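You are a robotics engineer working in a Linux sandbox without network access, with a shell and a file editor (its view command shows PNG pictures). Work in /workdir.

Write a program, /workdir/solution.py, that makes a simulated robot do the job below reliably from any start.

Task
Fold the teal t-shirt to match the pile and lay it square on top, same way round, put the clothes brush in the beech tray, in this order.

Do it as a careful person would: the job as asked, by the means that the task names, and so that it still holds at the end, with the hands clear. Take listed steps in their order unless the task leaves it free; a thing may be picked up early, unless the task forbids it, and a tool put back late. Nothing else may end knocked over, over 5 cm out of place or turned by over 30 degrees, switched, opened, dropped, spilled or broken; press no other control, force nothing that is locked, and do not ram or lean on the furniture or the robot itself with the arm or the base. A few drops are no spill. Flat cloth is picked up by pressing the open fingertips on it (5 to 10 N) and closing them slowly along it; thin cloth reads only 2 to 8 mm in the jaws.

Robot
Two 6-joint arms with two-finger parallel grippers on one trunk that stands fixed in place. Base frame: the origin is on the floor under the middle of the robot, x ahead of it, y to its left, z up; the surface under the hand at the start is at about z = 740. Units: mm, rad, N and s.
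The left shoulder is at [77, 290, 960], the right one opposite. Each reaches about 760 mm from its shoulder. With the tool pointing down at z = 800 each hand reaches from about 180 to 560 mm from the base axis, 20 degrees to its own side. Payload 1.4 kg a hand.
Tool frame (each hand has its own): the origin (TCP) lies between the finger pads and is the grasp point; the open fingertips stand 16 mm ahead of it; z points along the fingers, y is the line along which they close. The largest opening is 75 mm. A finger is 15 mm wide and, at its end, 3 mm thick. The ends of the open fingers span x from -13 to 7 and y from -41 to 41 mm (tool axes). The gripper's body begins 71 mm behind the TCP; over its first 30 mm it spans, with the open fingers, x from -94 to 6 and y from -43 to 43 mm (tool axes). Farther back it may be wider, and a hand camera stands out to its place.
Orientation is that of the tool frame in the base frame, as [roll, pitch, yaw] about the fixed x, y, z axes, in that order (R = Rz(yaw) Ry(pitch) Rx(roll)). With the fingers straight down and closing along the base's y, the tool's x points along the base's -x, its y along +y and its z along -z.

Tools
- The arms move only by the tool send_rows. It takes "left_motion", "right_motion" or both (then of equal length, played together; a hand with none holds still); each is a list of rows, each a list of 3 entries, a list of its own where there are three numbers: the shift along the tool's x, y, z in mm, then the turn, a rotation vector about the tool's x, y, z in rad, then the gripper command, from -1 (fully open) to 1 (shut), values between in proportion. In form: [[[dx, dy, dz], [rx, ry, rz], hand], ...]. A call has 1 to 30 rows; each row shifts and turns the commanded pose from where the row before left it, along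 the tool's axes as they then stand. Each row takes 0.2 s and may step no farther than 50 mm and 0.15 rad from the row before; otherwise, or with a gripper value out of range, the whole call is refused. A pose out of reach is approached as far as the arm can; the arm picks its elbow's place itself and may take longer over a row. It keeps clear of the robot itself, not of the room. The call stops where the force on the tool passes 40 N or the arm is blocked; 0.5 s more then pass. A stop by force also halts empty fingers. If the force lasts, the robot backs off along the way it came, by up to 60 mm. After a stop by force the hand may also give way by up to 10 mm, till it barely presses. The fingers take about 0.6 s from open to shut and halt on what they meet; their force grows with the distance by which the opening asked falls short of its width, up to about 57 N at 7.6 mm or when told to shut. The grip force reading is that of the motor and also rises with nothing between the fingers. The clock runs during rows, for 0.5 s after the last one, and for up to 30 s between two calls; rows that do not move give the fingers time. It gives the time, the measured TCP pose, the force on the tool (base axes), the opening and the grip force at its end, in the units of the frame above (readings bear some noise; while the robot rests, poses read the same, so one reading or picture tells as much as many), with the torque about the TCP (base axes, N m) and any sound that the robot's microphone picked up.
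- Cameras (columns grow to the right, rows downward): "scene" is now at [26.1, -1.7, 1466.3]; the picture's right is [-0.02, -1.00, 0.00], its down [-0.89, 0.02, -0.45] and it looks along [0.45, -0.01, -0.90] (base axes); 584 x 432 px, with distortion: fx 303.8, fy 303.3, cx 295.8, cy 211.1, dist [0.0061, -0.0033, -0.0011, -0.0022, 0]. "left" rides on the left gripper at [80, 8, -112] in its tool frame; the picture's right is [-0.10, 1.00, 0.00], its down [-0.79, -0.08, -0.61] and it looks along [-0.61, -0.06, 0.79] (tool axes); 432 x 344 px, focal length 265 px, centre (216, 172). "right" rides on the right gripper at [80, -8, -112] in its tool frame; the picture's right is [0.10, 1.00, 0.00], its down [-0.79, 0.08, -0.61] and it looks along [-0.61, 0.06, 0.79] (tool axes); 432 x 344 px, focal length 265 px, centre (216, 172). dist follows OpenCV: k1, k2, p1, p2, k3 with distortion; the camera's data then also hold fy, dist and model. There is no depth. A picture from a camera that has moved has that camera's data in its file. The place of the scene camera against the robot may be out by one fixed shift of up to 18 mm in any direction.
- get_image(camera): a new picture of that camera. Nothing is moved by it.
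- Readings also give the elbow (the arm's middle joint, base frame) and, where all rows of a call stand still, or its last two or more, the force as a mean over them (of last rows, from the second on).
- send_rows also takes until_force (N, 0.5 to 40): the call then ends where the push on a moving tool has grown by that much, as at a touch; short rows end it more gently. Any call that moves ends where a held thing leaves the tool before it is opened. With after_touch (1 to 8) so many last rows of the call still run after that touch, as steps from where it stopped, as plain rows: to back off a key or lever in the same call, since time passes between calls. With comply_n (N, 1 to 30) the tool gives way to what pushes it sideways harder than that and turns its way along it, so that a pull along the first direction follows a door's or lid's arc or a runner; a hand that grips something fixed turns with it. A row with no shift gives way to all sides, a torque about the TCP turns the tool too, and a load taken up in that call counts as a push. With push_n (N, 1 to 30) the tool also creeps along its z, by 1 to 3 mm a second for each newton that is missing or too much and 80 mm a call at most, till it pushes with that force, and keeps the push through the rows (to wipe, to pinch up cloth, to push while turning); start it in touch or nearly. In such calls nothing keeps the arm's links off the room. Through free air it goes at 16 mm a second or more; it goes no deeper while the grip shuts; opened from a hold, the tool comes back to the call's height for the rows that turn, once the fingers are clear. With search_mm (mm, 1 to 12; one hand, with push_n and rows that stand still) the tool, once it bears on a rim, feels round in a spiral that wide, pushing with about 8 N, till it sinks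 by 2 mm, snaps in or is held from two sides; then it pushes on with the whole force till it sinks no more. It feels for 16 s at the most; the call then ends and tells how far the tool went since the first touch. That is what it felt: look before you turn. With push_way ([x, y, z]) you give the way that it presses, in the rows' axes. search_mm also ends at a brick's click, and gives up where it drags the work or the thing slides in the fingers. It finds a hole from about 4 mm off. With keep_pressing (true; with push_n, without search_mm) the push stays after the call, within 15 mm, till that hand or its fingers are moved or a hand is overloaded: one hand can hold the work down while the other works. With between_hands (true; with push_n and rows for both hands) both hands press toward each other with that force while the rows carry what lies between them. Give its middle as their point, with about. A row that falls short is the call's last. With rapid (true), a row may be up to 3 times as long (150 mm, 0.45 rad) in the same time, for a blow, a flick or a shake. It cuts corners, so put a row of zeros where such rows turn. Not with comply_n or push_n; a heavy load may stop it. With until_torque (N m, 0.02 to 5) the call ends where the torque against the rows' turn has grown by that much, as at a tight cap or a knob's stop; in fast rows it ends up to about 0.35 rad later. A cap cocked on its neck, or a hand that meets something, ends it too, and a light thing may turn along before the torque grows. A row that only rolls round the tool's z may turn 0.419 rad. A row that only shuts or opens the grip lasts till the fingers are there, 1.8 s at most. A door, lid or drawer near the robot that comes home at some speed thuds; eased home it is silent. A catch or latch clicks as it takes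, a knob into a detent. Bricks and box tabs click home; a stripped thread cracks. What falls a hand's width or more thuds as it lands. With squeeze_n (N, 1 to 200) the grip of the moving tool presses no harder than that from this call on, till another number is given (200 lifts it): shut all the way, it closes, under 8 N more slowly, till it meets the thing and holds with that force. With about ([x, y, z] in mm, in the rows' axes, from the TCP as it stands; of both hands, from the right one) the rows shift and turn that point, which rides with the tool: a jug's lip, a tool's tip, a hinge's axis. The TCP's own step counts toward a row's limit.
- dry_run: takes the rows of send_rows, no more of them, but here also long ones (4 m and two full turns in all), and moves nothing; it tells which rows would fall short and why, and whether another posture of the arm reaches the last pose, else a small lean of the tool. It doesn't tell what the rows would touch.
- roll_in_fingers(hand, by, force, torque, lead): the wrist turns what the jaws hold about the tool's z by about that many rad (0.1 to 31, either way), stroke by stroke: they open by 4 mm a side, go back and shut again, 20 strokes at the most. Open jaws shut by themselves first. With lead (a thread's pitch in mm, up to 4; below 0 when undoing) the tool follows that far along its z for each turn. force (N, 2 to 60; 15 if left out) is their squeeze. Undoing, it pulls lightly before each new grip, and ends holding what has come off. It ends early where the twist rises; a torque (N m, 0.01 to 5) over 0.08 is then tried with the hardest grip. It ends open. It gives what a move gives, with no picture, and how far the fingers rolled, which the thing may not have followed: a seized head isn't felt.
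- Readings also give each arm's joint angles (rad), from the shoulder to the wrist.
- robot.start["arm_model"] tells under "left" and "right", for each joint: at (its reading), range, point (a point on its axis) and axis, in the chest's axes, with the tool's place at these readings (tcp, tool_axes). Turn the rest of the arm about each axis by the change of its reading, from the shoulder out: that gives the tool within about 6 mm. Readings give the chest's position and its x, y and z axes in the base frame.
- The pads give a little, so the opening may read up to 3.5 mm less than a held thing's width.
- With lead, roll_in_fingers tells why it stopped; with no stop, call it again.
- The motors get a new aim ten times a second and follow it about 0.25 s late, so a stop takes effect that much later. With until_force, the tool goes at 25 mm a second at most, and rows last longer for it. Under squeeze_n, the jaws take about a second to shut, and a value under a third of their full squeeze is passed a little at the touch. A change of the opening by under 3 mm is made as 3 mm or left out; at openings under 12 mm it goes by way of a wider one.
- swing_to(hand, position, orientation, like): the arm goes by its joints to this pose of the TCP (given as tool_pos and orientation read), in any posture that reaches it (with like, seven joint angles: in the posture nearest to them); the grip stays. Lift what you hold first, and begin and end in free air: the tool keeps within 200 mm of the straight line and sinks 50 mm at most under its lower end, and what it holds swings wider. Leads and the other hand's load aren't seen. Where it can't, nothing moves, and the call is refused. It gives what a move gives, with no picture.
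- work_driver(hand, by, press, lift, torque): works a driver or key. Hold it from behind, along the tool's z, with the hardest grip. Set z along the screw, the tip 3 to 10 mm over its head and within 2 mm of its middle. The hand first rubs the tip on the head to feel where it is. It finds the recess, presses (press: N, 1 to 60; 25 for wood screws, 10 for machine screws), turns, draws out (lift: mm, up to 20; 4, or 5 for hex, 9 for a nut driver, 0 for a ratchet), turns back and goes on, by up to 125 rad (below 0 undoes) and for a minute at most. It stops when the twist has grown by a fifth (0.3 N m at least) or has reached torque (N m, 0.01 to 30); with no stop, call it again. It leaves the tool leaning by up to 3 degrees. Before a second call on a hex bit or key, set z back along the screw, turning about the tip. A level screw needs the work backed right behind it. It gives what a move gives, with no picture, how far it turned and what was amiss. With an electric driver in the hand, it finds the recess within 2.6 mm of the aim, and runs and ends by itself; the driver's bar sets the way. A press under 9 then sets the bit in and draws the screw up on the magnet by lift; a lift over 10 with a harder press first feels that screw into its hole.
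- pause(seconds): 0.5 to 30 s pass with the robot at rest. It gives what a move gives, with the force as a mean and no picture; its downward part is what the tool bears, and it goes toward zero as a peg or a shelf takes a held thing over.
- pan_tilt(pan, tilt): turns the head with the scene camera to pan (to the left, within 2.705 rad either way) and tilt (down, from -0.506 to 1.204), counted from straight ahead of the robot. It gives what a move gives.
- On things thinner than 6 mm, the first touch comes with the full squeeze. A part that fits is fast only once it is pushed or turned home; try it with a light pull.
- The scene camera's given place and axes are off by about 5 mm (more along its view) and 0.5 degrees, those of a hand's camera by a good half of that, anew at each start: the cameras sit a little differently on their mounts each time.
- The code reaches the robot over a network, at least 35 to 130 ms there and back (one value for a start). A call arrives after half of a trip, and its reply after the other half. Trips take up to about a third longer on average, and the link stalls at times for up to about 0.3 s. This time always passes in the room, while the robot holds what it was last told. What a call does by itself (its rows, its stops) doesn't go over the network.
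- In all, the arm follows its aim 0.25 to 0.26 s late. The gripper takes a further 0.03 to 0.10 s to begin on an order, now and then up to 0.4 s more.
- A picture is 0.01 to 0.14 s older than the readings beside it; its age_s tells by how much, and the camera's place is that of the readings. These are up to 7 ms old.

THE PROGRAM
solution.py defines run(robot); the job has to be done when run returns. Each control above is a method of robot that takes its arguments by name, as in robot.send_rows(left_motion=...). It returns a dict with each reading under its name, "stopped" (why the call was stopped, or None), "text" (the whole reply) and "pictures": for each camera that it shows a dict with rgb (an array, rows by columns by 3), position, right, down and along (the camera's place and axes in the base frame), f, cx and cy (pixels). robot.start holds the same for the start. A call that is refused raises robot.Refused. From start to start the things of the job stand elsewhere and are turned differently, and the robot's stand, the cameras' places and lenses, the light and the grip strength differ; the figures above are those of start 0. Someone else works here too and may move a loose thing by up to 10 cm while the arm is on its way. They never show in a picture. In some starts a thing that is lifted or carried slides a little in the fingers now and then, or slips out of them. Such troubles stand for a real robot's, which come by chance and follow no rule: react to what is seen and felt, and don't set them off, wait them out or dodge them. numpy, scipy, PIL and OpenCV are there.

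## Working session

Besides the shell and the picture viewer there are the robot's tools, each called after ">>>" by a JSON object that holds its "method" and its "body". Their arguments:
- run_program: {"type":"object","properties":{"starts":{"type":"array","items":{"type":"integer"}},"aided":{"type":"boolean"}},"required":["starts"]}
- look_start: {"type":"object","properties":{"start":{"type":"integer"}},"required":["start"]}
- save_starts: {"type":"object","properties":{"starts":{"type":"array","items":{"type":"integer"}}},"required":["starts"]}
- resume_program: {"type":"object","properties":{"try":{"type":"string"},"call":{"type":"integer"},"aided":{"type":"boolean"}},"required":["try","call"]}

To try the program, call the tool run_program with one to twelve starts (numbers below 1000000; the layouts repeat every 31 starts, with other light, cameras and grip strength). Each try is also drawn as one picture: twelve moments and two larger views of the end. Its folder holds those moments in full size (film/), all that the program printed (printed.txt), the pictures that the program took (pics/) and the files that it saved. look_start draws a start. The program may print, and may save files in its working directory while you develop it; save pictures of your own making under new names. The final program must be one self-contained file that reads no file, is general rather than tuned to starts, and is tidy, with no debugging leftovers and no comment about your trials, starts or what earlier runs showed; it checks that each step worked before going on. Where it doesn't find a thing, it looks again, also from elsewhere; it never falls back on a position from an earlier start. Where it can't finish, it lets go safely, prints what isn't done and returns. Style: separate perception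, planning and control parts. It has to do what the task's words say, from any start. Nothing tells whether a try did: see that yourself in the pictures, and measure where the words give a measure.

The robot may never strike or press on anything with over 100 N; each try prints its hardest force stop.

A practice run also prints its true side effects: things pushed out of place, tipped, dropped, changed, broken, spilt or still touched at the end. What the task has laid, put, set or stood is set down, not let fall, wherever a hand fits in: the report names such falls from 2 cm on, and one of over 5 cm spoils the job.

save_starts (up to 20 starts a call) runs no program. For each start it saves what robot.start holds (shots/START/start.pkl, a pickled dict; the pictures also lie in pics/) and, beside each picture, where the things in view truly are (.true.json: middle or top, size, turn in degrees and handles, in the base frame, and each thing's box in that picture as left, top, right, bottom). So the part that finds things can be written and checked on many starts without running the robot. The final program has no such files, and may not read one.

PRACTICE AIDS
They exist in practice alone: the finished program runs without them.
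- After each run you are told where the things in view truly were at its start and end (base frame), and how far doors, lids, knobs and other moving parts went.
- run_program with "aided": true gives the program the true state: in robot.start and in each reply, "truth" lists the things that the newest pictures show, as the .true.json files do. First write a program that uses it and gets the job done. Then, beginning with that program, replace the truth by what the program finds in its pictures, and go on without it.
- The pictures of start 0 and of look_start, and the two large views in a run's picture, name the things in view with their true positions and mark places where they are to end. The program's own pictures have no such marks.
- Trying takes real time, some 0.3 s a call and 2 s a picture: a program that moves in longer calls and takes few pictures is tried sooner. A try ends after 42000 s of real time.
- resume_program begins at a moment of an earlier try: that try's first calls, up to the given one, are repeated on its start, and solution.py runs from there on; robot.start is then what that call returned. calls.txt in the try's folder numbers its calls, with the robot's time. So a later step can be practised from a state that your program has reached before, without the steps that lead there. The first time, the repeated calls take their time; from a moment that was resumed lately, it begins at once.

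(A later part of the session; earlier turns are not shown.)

```bash
cd /workdir; grep -n "fold_onto_pile" runs/068_start1030/log.txt | head -3; awk '/fold_onto_pile>take_cloth/{f=1} f' runs/068_start1030/log.txt | cut -c1-260 | head -40; echo ...; tail -70 runs/068_start1030/log.txt | cut -c1-240; cat runs/068_start1030/printed.txt
```

```text
191:#77 fold_onto_pile>take_cloth>pinch t=152.0 wall=624 
194:#78 fold_onto_pile>take_cloth>pinch t=156.6 wall=685 
198:#79 pic left fold_onto_pile>take_cloth
#77 fold_onto_pile>take_cloth>pinch t=152.0 wall=624 
    l tip=[364. 206. 767.] err=[-4.  2. -3.] rot=1 z=[ 0.65 -0.2  -0.73] y=[ 0.29  0.96 -0.01] F=[1. 1. 3.] op=42.7 gf=0
    r tip=[514. 166. 769.] err=[-4. -2. -1.] rot=3 z=[ 0.66  0.2  -0.72] y=[-0.26  0.97  0.03] F=[-1. -0.  2.] op=41.0 gf=0
#78 fold_onto_pile>take_cloth>pinch t=156.6 wall=685 
    l tip=[369. 203. 744.] err=[-2.  1. -3.] rot=1 z=[ 0.65 -0.21 -0.73] y=[ 0.29  0.96 -0.01] F=[ 2. -1. -1.] op=4.0 gf=51
    r tip=[523. 174. 750.] err=[2. 5. 3.] rot=3 z=[ 0.68  0.22 -0.7 ] y=[-0.28  0.96  0.03] F=[0. 1. 4.] op=4.0 gf=9
   PINCH left [364. 205.] 4.0
#79 pic left fold_onto_pile>take_cloth
   PINCH right [513. 167.] 4.0
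#80 pic right fold_onto_pile>take_cloth
   NOTE askew 0.5 0.0
#81 fold_onto_pile>carry_cloth t=158.8 wall=728 
    l tip=[366. 204. 764.] err=[-1.  0. -1.] rot=2 z=[ 0.65 -0.22 -0.73] y=[ 0.29  0.96 -0.03] F=[-1. -1. -1.] op=3.9 gf=51
    r tip=[516. 167. 758.] err=[-6.  2. -7.] rot=3 z=[ 0.67  0.2  -0.72] y=[-0.24  0.97  0.04] F=[-2. -3. -1.] op=3.9 gf=9
   !! strain fold_onto_pile>carry_cloth 0.04 {} {'left': [313.0, 4.0, 870.0], 'right': [467.0, -39.0, 870.0]}
#82 fold_onto_pile>carry_cloth t=165.5 wall=823 
    l tip=[314.  -2. 869.] err=[ 54. 189. -23.] rot=14 z=[ 0.5   0.06 -0.86] y=[0.26 0.94 0.22] F=[-1.  5. -2.] op=3.7 gf=51
    r tip=[461. -42. 864.] err=[ 47. 195. -28.] rot=12 z=[ 0.53  0.05 -0.85] y=[-0.34  0.93 -0.16] F=[ 2.  3. -0.] op=3.9 gf=8
#83 fold_onto_pile>carry_cloth t=166.3 wall=835 
    l tip=[314.  -2. 869.] err=[ 54. 189. -23.] rot=14 z=[ 0.5   0.06 -0.86] y=[0.26 0.94 0.22] F=[-1.  2.  0.] op=3.7 gf=51
    r tip=[461. -43. 866.] err=[ 47. 194. -26.] rot=11 z=[ 0.54  0.08 -0.84] y=[-0.34  0.93 -0.12] F=[ 2.  3. -1.] op=3.9 gf=9
   TEXT ['left hand out of reach, approached as far as the arm can: row 1 (row 1: the arm would meet the other arm; short by 2.0 mm and 0.105 rad)']
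#84 fold_onto_pile>carry_cloth t=167.2 wall=845 
    l tip=[314.  -2. 869.] err=[ 54. 189. -23.] rot=14 z=[ 0.5   0.06 -0.86] y=[0.26 0.94 0.22] F=[-0.  3.  0.] op=3.7 gf=51
    r tip=[461. -43. 866.] err=[ 47. 194. -26.] rot=11 z=[ 0.54  0.08 -0.84] y=[-0.34  0.93 -0.12] F=[ 2.  2. -1.] op=3.9 gf=8
   TEXT ['left hand out of reach, approached as far as the arm can: row 1 (row 1: the arm would meet the other arm; short by 3.0 mm and 0.105 rad)']
#85 fold_onto_pile>carry_cloth t=168.0 wall=856 
    l tip=[314.  -2. 869.] err=[ 54. 189. -23.] rot=14 z=[ 0.5   0.06 -0.86] y=[0.26 0.94 0.22] F=[ 0.  3. -0.] op=3.7 gf=51
    r tip=[461. -43. 866.] err=[ 47. 194. -26.] rot=11 z=[ 0.54  0.08 -0.84] y=[-0.34  0.93 -0.12] F=[ 2.  3. -1.] op=3.9 gf=9
   TEXT ['left hand out of reach, approached as far as the arm can: row 1 (row 1: the arm would meet the other arm; short by 5.0 mm and 0.105 rad)']
#86 fold_onto_pile>carry_cloth t=168.8 wall=865 
    l tip=[314.  -2. 869.] err=[ 54. 189. -23.] rot=14 z=[ 0.5   0.06 -0.86] y=[0.26 0.94 0.22] F=[ 0.  2. -0.] op=3.7 gf=51
    r tip=[461. -43. 866.] err=[ 47. 194. -26.] rot=11 z=[ 0.54  0.08 -0.84] y=[-0.34  0.93 -0.12] F=[2. 3. 0.] op=3.9 gf=9
   TEXT ['left hand out of reach, approached as far as the arm can: row 1 (row 1: the arm would meet the other arm; short by 6.0 mm and 0.105 rad)']
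#87 fold_onto_pile>carry_cloth t=169.6 wall=875 
    l tip=[314.  -2. 869.] err=[ 54. 189. -23.] rot=14 z=[ 0.5   0.06 -0.86] y=[0.26 0.94 0.22] F=[ 1.  2. -1.] op=3.7 gf=51
    r tip=[461. -43. 866.] err=[ 47. 194. -26.] rot=11 z=[ 0.54  0.08 -0.84] y=[-0.34  0.93 -0.12] F=[ 2.  3. -1.] op=3.9 gf=9
   TEXT ['left hand out of reach, approached as far as the arm can: row 1 (row 1: the arm would meet the other arm; short by 5.0 mm and 0.105 rad)']
#88 fold_onto_pile>carry_cloth t=170.3 wall=886 
    l tip=[314.  -2. 869.] err=[ 54. 189. -23.] rot=14 z=[ 0.5   0.06 -0.86] y=[0.26 0.94 0.22] F=[ 1.  3. -0.] op=3.7 gf=51
...
   TEXT ['left hand out of reach, approached as far as the arm can: row 1 (row 1: the arm would meet the other arm; short by 6.0 mm and 0.105 rad)']
#94 fold_onto_pile>carry_cloth t=175.1 wall=950 
    l tip=[314.  -2. 869.] err=[ 54. 189. -23.] rot=14 z=[ 0.5   0.06 -0.86] y=[0.26 0.94 0.22] F=[-1.  2. -0.] op=3.7 gf=51
    r tip=[461. -43. 866.] err=[ 47. 194. -26.] rot=11 z=[ 0.54  0.08 -0.84] y=[-0.34  0.93 -0.12] F=[ 0.  3. -1.] op=3.9 gf=8
   TEXT ['left hand out of reach, approached as far as the arm can: row 1 (row 1: the arm would meet the other arm; short by 5.0 mm and 0.105 rad)']
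#95 fold_onto_pile>carry_cloth t=175.9 wall=960 
    l tip=[314.  -2. 869.] err=[ 54. 189. -23.] rot=14 z=[ 0.5   0.06 -0.86] y=[0.26 0.94 0.22] F=[-1.  2.  0.] op=3.7 gf=51
    r tip=[461. -43. 866.] err=[ 47. 194. -26.] rot=11 z=[ 0.54  0.08 -0.84] y=[-0.34  0.93 -0.12] F=[ 1.  2. -1.] op=3.9 gf=9
   TEXT ['left hand out of reach, approached as far as the arm can: row 1 (row 1: the arm would meet the other arm; short by 6.0 mm and 0.105 rad)']
#96 fold_onto_pile>carry_cloth t=176.7 wall=970 
    l tip=[314.  -2. 869.] err=[ 54. 189. -23.] rot=14 z=[ 0.5   0.06 -0.86] y=[0.26 0.94 0.22] F=[-0.  2. -0.] op=3.7 gf=51
    r tip=[461. -43. 866.] err=[ 47. 194. -26.] rot=11 z=[ 0.54  0.08 -0.84] y=[-0.34  0.93 -0.12] F=[ 1.  3. -1.] op=3.9 gf=9
   TEXT ['left hand out of reach, approached as far as the arm can: row 1 (row 1: the arm would meet the other arm; short by 5.0 mm and 0.105 rad)']
#97 fold_onto_pile>carry_cloth t=177.5 wall=980 
    l tip=[314.  -2. 869.] err=[ 54. 189. -23.] rot=14 z=[ 0.5   0.06 -0.86] y=[0.26 0.94 0.22] F=[-1.  2.  0.] op=3.7 gf=51
    r tip=[461. -43. 866.] err=[ 47. 194. -26.] rot=11 z=[ 0.54  0.08 -0.84] y=[-0.34  0.93 -0.12] F=[ 1.  2. -1.] op=3.9 gf=8
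   TEXT ['left hand out of reach, approached as far as the arm can: row 1 (row 1: the arm would meet the other arm; short by 5.0 mm and 0.105 rad)']
#98 fold_onto_pile>carry_cloth t=178.3 wall=991 
    l tip=[314.  -2. 869.] err=[ 54. 189. -23.] rot=14 z=[ 0.5   0.06 -0.86] y=[0.26 0.94 0.22] F=[-0.  2. -0.] op=3.7 gf=51
    r tip=[461. -43. 866.] err=[ 47. 194. -26.] rot=11 z=[ 0.54  0.08 -0.84] y=[-0.34  0.93 -0.12] F=[1. 2. 0.] op=3.9 gf=8
   TEXT ['left hand out of reach, approached as far as the arm can: row 1 (row 1: the arm would meet the other arm; short by 5.0 mm and 0.105 rad)']
#99 give_up>set_down t=179.5 wall=1007 
    l tip=[316.  -5. 858.] err=[  1.  -3. -11.] rot=1 z=[ 0.51  0.05 -0.86] y=[0.26 0.94 0.21] F=[ 1. -2.  1.] op=3.9 gf=51
    r tip=[462. -43. 863.] err=[ 1. -0. -3.] rot=0 z=[ 0.54  0.09 -0.83] y=[-0.34  0.93 -0.12] F=[1. 2. 1.] op=3.9 gf=9
   TEXT ['right hand out of reach, approached as far as the arm can: row 1 (row 1: the arm would meet the other arm; short by 12.0 mm and 0.0 rad)']
   !! strain give_up>set_down>let_go 0.04 {} {'left': [316.0, -5.0, 861.0], 'right': [462.0, -43.0, 866.0]}
#100 give_up>set_down>let_go t=182.5 wall=1039 
    l tip=[299.  -8. 916.] err=[-1. -1. -1.] rot=1 z=[ 0.54 -0.07 -0.84] y=[0.21 0.98 0.05] F=[ 2. -4.  1.] op=60.5 gf=0
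    r tip=[444. -37. 916.] err=[-0.  9. -5.] rot=6 z=[ 0.42  0.1  -0.9 ] y=[-0.44  0.89 -0.11] F=[ 5.  3. -0.] op=60.0 gf=0
#101 give_up>park t=185.3 wall=1040 
    l tip=[ 328.  347. 1094.] err=[-2. -3.  4.] rot=1 z=[ 0.64  0.13 -0.76] y=[-0.19  0.98  0.01] F=[-2. -1. -3.] op=60.5 gf=0
    r tip=[ 343. -324. 1123.] err=[13. 26. 33.] rot=6 z=[ 0.62 -0.19 -0.76] y=[ 0.16  0.98 -0.11] F=[-1.  2. -2.] op=60.0 gf=0
#102 pic scene give_up>see_pile
   truth clothes [285.0, 531.0, 756.0] 80.0
   truth folded  [345.0, -173.0, 771.0] 74.0
   truth folded  [341.0, -168.0, 750.0] 69.0
   SEEN pile Box(np.array([344., -171]), 72.7, (234, 204))
#103 give_up>return_pile t=189.2 wall=1044 
    l tip=[243. -58. 840.] err=[-7.  3. 88.] rot=1 z=[ 0.05 -0.6  -0.8 ] y=[1.   0.08 0.  ] F=[-1.  1.  1.] op=0.0 gf=40
    r tip=[ 448. -289.  884.] err=[  6.  -1. 128.] rot=8 z=[-0.19 -0.08 -0.98] y=[ 0.86  0.46 -0.21] F=[-3. -0. -1.] op=0.0 gf=40
   TEXT ['right hand out of reach, approached as far as the arm can: row 14 (row 14: joint 4 at its end (1 is at the shoulder); short by 9.0 mm and 0.052 rad)']
#104 give_up>return_pile t=191.5 wall=1046 
    l tip=[247. -57. 747.] err=[-3.  4. -5.] rot=1 z=[ 0.04 -0.59 -0.8 ] y=[ 1.    0.08 -0.  ] F=[-0. -0.  0.] op=0.0 gf=40
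    r tip=[ 442. -298.  776.] err=[  0. -10.  20.] rot=7 z=[-0.24 -0.05 -0.97] y=[ 0.87  0.42 -0.24] F=[ 4.  0. -2.] op=0.0 gf=39
#105 give_up>return_pile>feel_table t=193.5 wall=1048 
    l tip=[247. -57. 746.] err=[-3.  4.  8.] rot=1 z=[ 0.03 -0.6  -0.8 ] y=[ 1.    0.07 -0.01] F=[-4.  8. 14.] op=0.0 gf=39
    r tip=[ 443. -300.  753.] err=[  1. -12.  25.] rot=7 z=[-0.22 -0.05 -0.97] y=[ 0.88  0.42 -0.22] F=[-0.  1.  0.] op=0.0 gf=40
#106 give_up>return_pile t=195.1 wall=1049 
    l tip=[251. -58. 747.] err=[-15.   8.   1.] rot=4 z=[-0.01 -0.59 -0.8 ] y=[ 1.    0.07 -0.06] F=[-6.  6. 11.] op=0.0 gf=39
    r tip=[ 422. -293.  769.] err=[ -3. -10.  23.] rot=7 z=[-0.24 -0.05 -0.97] y=[ 0.87  0.43 -0.24] F=[ 1.  0. -0.] op=0.0 gf=40
#107 give_up>return_pile t=196.5 wall=1071 
    l tip=[282. -57. 749.] err=[ 6. -4.  5.] rot=1 z=[ 0.06 -0.62 -0.78] y=[1.   0.08 0.02] F=[-1.  2.  3.] op=0.0 gf=39
    r tip=[ 359. -317.  766.] err=[-7. -8. 28.] rot=7 z=[-0.23  0.01 -0.97] y=[ 0.88  0.44 -0.21] F=[ 5. -0. -2.] op=0.0 gf=39
#108 give_up>return_pile t=197.9 wall=1096 
    l tip=[297. -57. 746.] err=[-4. -8.  5.] rot=1 z=[ 0.03 -0.63 -0.78] y=[ 1.    0.06 -0.01] F=[-5.  4.  3.] op=0.0 gf=39
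    r tip=[ 306. -328.  769.] err=[-6. -8. 31.] rot=6 z=[-0.18  0.07 -0.98] y=[ 0.89  0.44 -0.14] F=[ 4. -0. -2.] op=0.0 gf=40
#109 give_up>return_pile t=199.3 wall=1119 
    l tip=[318. -59. 747.] err=[-23.  -5.   7.] rot=4 z=[-0.03 -0.63 -0.78] y=[ 1.    0.04 -0.07] F=[-6.  6.  5.] op=0.0 gf=39
    r tip=[ 268. -324.  770.] err=[-3. -9. 32.] rot=6 z=[-0.12  0.1  -0.99] y=[ 0.9   0.44 -0.07] F=[ 2. -0. -2.] op=0.0 gf=40
#110 give_up>return_pile t=201.3 wall=1151 
    l tip=[318. -59. 858.] err=[-0.  0. -2.] rot=1 z=[ 0.05 -0.61 -0.79] y=[1.   0.07 0.01] F=[-2.  2. -2.] op=0.0 gf=39
    r tip=[ 275. -326.  891.] err=[ 6. -2. 31.] rot=6 z=[-0.1   0.09 -0.99] y=[ 0.9   0.44 -0.05] F=[-2.  1. -1.] op=0.0 gf=40
#111 give_up>return_pile>see_pile>park t=205.2 wall=1155 
    l tip=[ 329.  348. 1090.] err=[-1. -2.  0.] rot=1 z=[ 0.63  0.12 -0.76] y=[-0.18  0.98  0.01] F=[1. 1. 1.] op=0.0 gf=39
    r tip=[ 341. -322. 1122.] err=[11. 28. 32.] rot=6 z=[ 0.62 -0.18 -0.76] y=[ 0.15  0.98 -0.1 ] F=[ 0.  0. -1.] op=0.0 gf=40
#112 pic scene give_up>return_pile>see_pile
   truth clothes [285.0, 531.0, 756.0] 80.0
   truth folded  [321.0, -183.0, 771.0] 24.0
   truth folded  [351.0, -189.0, 750.0] 47.0
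   SEEN pile Box(np.array([342., -177]), -46.1, (234, 204))
Stopped: an arm could not follow its way.
Stopped: the pile could not be put back.
Not done: fold the t-shirt and lay it on the pile.
Not done: put the clothes brush in the tray.
```

View /workdir/runs/068_start1030/film.png

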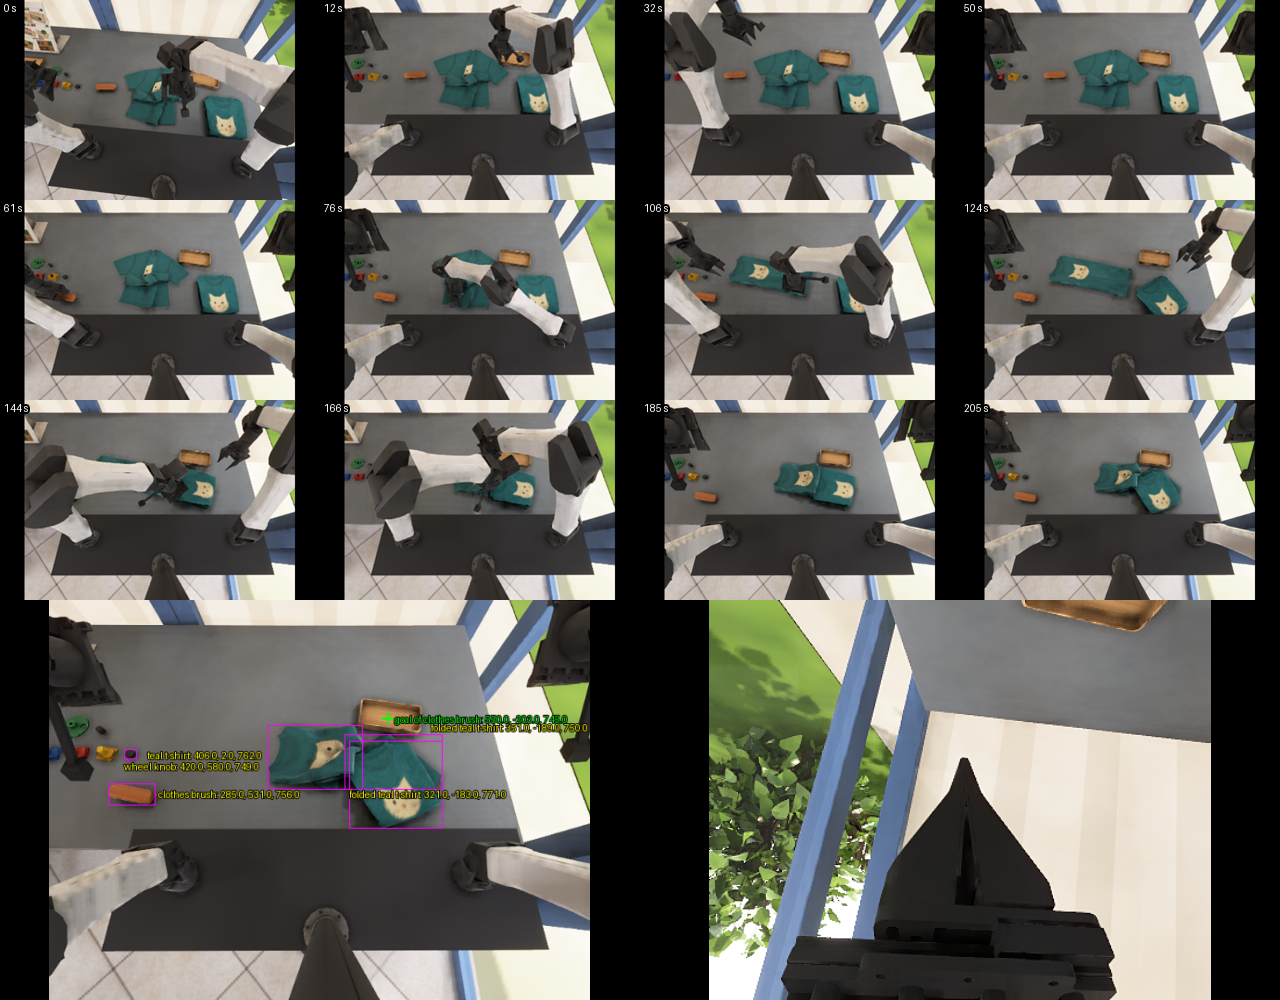

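```bash
cd /workdir; cat tools/show.py | head -50; grep -n "measure_strip\|SEEN pile" runs/068_start1030/log.txt; sed -n '/^class Calibration/,$p' src/b_see.py; cat tools/fake.py
```

```text
"""show.py RUN what[,what] [-k starts] : rectified crops (strip, berth, laid, end) with the true boxes"""
import sys,glob,re,pickle,argparse
sys.path.insert(0,'/workdir/tools')
from data import *
from solution import *
from mont import mont
def runs(r,k=None):
    D=[d for x in r.split(',') for d in glob.glob(f'/workdir/runs/{x}_*')]
    return [d for d in sorted(D,key=lambda d:[int(x) for x in re.findall(r'\d+',d)]) if (not k or num(d) in k) and os.path.exists(d+'/data.pkl')]
def num(d): return int(re.findall(r'\d+',d)[1])
def pick(D,what):
    S=[x for x in D if x['cam']=='scene']
    f=dict(first=('survey',-1),strip=('see_strip',0),pushed=('fetch_pile>see_pile',0),berth=('fetch_pile',-1),drawn=('draw_shirt',-1),laid=('fold_onto',0),tidy=('fold_onto',-1),back=('return_pile',0),end=('',-1))[what]
    S=[x for x in S if f[0] in x['tag']] or S[-1:]
    return S[f[1]]
def boxes(x): return [Box(np.array(t['centre'][:2]),t['yaw']+90,(244,215)) for t in sorted((t for t in x['truth'] if t['name'][:4]=='fold'),key=lambda t:-t['centre'][2])]
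def crop(x,b,half,z,s):
    A,L=np.meshgrid(np.arange(half[0],-half[0],-1/s),np.arange(half[1],-half[1],-1/s),indexing='ij')
    P=b.middle+np.stack([A,L],-1)@b.axes()
    return (255*(np.nan_to_num(Camera(x['pic'],x['fix'] if x['fix'] is not None else np.zeros(6)).colours(np.dstack([P,A*0+z])))[:,:,::-1]/255)**.7).astype('u1').copy()
if __name__=='__main__':
    a=argparse.ArgumentParser();a.add_argument('run');a.add_argument('t');a.add_argument('-k',type=int,nargs='*');a.add_argument('-s',type=float,default=.7);a.add_argument('-c',type=int,default=6);a=a.parse_args()
    ims=[];R=runs(a.run,a.k)
    for d in R:
        D=pickle.load(open(d+'/data.pkl','rb'));col=[]
        for w in a.t.split(','):
            x=pick(D,w);B=boxes(x)
            if w=='strip': im=crop(x,Box(np.array([424.,177]),77,0),(270,170),746,a.s)
            elif w in('first','drawn'): im=crop(x,Box(np.array([470.,40]),0,0),(280,330),746,a.s)
            elif w=='berth': im=crop(x,Box(np.array([394.,47]),77,0),(400,170),746,a.s)
            else:
                if not B:
                    v=View(Camera(x['pic'],x['fix']));B=[follow_pile(v,[find_pile(v)],TOPPED_PILE)]
                im=crop(x,B[0],(170,170),793,a.s)
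                for b,c in zip(B[:1],((0,0,255),)): cv2.polylines(im,[np.round((170-B[0].local(b.corners()))*a.s)[:,::-1].astype('i4')],True,c)
            col.append(im)
        ims.append(np.vstack(col) if len(R)>1 else mont(col,len(col)))
    cv2.imwrite('/workdir/v/a.png',mont(ims,min(a.c,len(ims)),[num(d) for d in R]))
12:   SEEN pile Box(np.array([309., -303]), -0.2, (234, 204))
136:   NOTE measure_strip Box(np.array([438., 189]), 75.9, (475, 185))
137:   SEEN pile Box(np.array([309., -303]), -0.2, (234, 204))
159:   SEEN pile Box(np.array([280., -213]), 33.2, (234, 204))
188:   SEEN pile Box(np.array([344., -172]), 72.4, (234, 204))
190:   NOTE measure_strip Box(np.array([437., 188]), 75.8, (477, 185))
288:   SEEN pile Box(np.array([344., -171]), 72.7, (234, 204))
321:   SEEN pile Box(np.array([342., -177]), -46.1, (234, 204))
class Calibration:
    """How far a hand and its camera truly lie from where they are read."""

    MOUNT_DOUBT = np.array([2.0, 2.0, 3.0, 0.0035, 0.0035, 0.0035])

    def __init__(self, hand):
        self.hand = hand
        upright = [Arm(hand, at(arm_base(hand) + reach * way(0), TABLE_Z), tool_axes()) for reach in (240, 340, 440)]
        self.upright_shifts = np.array([arm.flaws()[:, :3] for arm in upright])  # here the readings are nearly true
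        self.mount, self.sizes = np.zeros(6), np.zeros(len(upright[0].flaws()))

    def learn(self, sights, weights, outline):
        """Finds the sizes of the arm's flaws with which the sights show the shirt on its known outline. Tells whether they then do."""
        gap, fingers = gap_field(outline), finger_rays(sights)
        edges = [(sight, sight.arm.flaws(), sight.cloth_edge()) for sight in sights]

        def gaps(mount, sizes):
            for sight, flaws, rays in edges:
                tip, axes = sight.arm.changed(sizes @ flaws)
                rays = rays @ (axes @ turn(mount[3:])).T
                yield gap(strike(tip + axes @ (sight.eye + mount[:3]), rays, CLOTH_Z + 1)) - OUTLINE_SHORTFALL

        def misfit(guess, slack):
            mount, sizes = guess[:6] * self.MOUNT_DOUBT, guess[6:]
            ends = strike(sights[0].eye + mount[:3], fingers @ turn(mount[3:]).T, 0) - sights[0].finger_ends[:, :2]
            parts = [guess, 4 * tempered(ends.ravel() / 2), ((sizes @ self.upright_shifts - (0, 0, 0.8)) / (7, 7, 1)).ravel()]
            for off, weight in zip(gaps(mount, sizes), weights):
                parts.append(8 * weight / math.sqrt(len(off) + 30) * off / np.hypot(off, slack))  # the edges of other things do not pull
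            return np.concatenate(parts)

        guess = np.zeros(6 + len(self.sizes))
        for slack in (26.0, 13.0, 7.0):
            guess = least_squares(misfit, guess, args=(slack,), ftol=1e-5, max_nfev=60).x
        self.mount, self.sizes = guess[:6] * self.MOUNT_DOUBT, guess[6:]
        return np.count_nonzero(np.abs(np.concatenate([*gaps(self.mount, self.sizes)])) < 5) > 0.33 * sum(len(rays) for *_, rays in edges)

    def true_pose(self, tip, axes):
        arm = Arm(self.hand, tip, axes)
        return arm.changed(self.sizes @ arm.flaws())

    def read_pose(self, tip, axes):
        """What is read when the hand truly has this pose."""
        wanted = Arm(self.hand, tip, axes)
        for _ in range(2):
            tip, axes = wanted.changed(-self.sizes @ Arm(self.hand, tip, axes).flaws())
        return tip, axes

    def camera(self, sight, laden):
        """The camera of a sight as it truly stood, blind where the hand is in its way."""
        tip, axes = self.true_pose(sight.arm.tip, sight.arm.axes)
        shift = tip + axes @ (sight.eye + self.mount[:3]) - sight.camera.eye
        camera = Camera(sight.picture, np.concatenate([shift, rotvec_of(axes @ turn(self.mount[3:]) @ sight.arm.axes.T)]))
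        camera.rgb[sight.hidden(laden)] = math.nan
        return camera
"""Runs solution.py on a kinematic stand-in, to catch slips of the pen and poses out of reach."""
import sys,pickle,numpy as np,importlib.util,time
sys.path.insert(0,'/workdir/tools')
import data
from scipy.spatial.transform import Rotation as Rot
import solution as S
def margin(a): return min((516.2-a.stretch)/100,2.059-a.lift,3.054-a.bend,1.536-abs(a.nod),1.536-abs(a.sway),2.059-abs(a.roll))
class Fake:
    class Refused(Exception):pass
    def __init__(s,k):
        s.start=data.start(k);s.d=dict(s.start);s.p=data.scene(k)
    def send_rows(s,**a):
        s.d=dict(s.d);A={}
        n=len(a.get('left_motion',a.get('right_motion')))
        for h in('left','right'):
            p=np.array(s.d[h+'_tool_pos']);R=Rot.from_euler('xyz',s.d[h+'_orientation']).as_matrix()
            if h+'_motion' not in a: A[h]=[S.Arm(h,p+R@S.FINGERTIP,R)]*n;continue
            rows=a[h+'_motion'];assert len(rows)<=30
            A[h]=[]
            for d,r,g in rows:
                assert np.linalg.norm(d)<=50 and np.linalg.norm(r)<=.15 and abs(g)<=1,(d,r,g)
                p=p+R@d;R=R@Rot.from_rotvec(r).as_matrix();A[h].append(S.Arm(h,p+R@S.FINGERTIP,R))
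            w=min(A[h],key=margin)
            if margin(w)<0: print('   !! OUT OF REACH',S._where(),h,round(margin(w),2),w.tip.round(),np.round([w.stretch,w.bend,w.nod,w.sway,w.roll],2).tolist())
            w=max(A[h],key=lambda a:a.strain(700)[6:].max());b=w.strain(700)[6:].max()*120
            if b>6 and w.tip[2]>735: print('   !! PLATE',S._where(),h,round(b),w.tip.round())
            y=min((a.spheres()[0][:,1]-a.spheres()[1]).min() for a in A[h])
            if y<s.wall+8: print('   !! WALL',S._where(),round(y-s.wall))
            s.d[h+'_tool_pos']=p;s.d[h+'_orientation']=Rot.from_matrix(R).as_euler('xyz');s.d[h+'_opening']=max(38 if 'brush' in S._where() else 3,(1-g)*37.5);s.d[h+'_grasp_force']=57*(g>.99)
        g=[l.gaps_to(r).min() for l,r in zip(A['left'],A['right'])];i=int(np.argmin(g))
        if g[i]<15: print('   !! GAP',S._where(),round(g[i]),A['left'][i].tip.round(),A['right'][i].tip.round())
        s.d['time_s']=round(s.d['time_s']+.2*n+.6,1)
        return s.d
    def get_image(s,camera): return dict(s.d,pictures={camera:s.p})
    def pan_tilt(s,**k): return s.d
    def pause(s,**k): return s.d
def outline(b):
    c=b.corners();return np.vstack([np.linspace(c[i],c[(i+1)%4],int(S.norm(c[i]-c[(i+1)%4])/1.5)) for i in range(4)])
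W={}
def hook(name,f,obj=S):
    old=getattr(obj,name);setattr(obj,name,lambda *a,**k:f(old,*a,**k))
def sb(old,self,hand,brush,goal,*a,**k):
    r=old(self,hand,brush,goal,*a,**k);W['brush']=goal
    if hand=='right': print('   tilt',round(np.degrees(np.arccos(-self.hands.aim[hand][1][2,2]))),'end')
    return r
hook('shift_brush',sb,S.Job)
hook('find_brush',lambda old,v:W.get('brush') or old(v))
hook('wrap_course',lambda old,h,s:(W.update(strip=S.Box(s.point(10,0),s.heading,(482,205))),old(h,s))[1])
hook('find_shirt',lambda old,v,p:outline(W['strip']) if 'strip' in W else old(v,p)+W.get('drag',0))
def pc(old,p,arcs,**k):
    q=p
    for a in arcs:q=S.arc(q,*a)
    W['pile']=q;k['topped'] or print('   arcs end',p.middle.round(),round(p.heading),np.round(arcs).tolist(),q.middle.round(),round(q.heading),q.corners()[2].round());return old(p,arcs,**k)
hook('push_course',pc)
hook('follow_pile',lambda old,v,g,*a:S.replace(W.pop("pile",g[0]),size=S.PILE.size))
exec(open('/workdir/tools/fake_more.py').read())
if __name__=='__main__':
    for k in sys.argv[1:]:
        W.clear();r=Fake(int(k));r.wall=data.truth(int(k))['folded teal t-shirt']['centre'][1]-278;t=time.time();S.run(r);print('== end',k,r.d['time_s'],'cpu',round(time.time()-t))
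```

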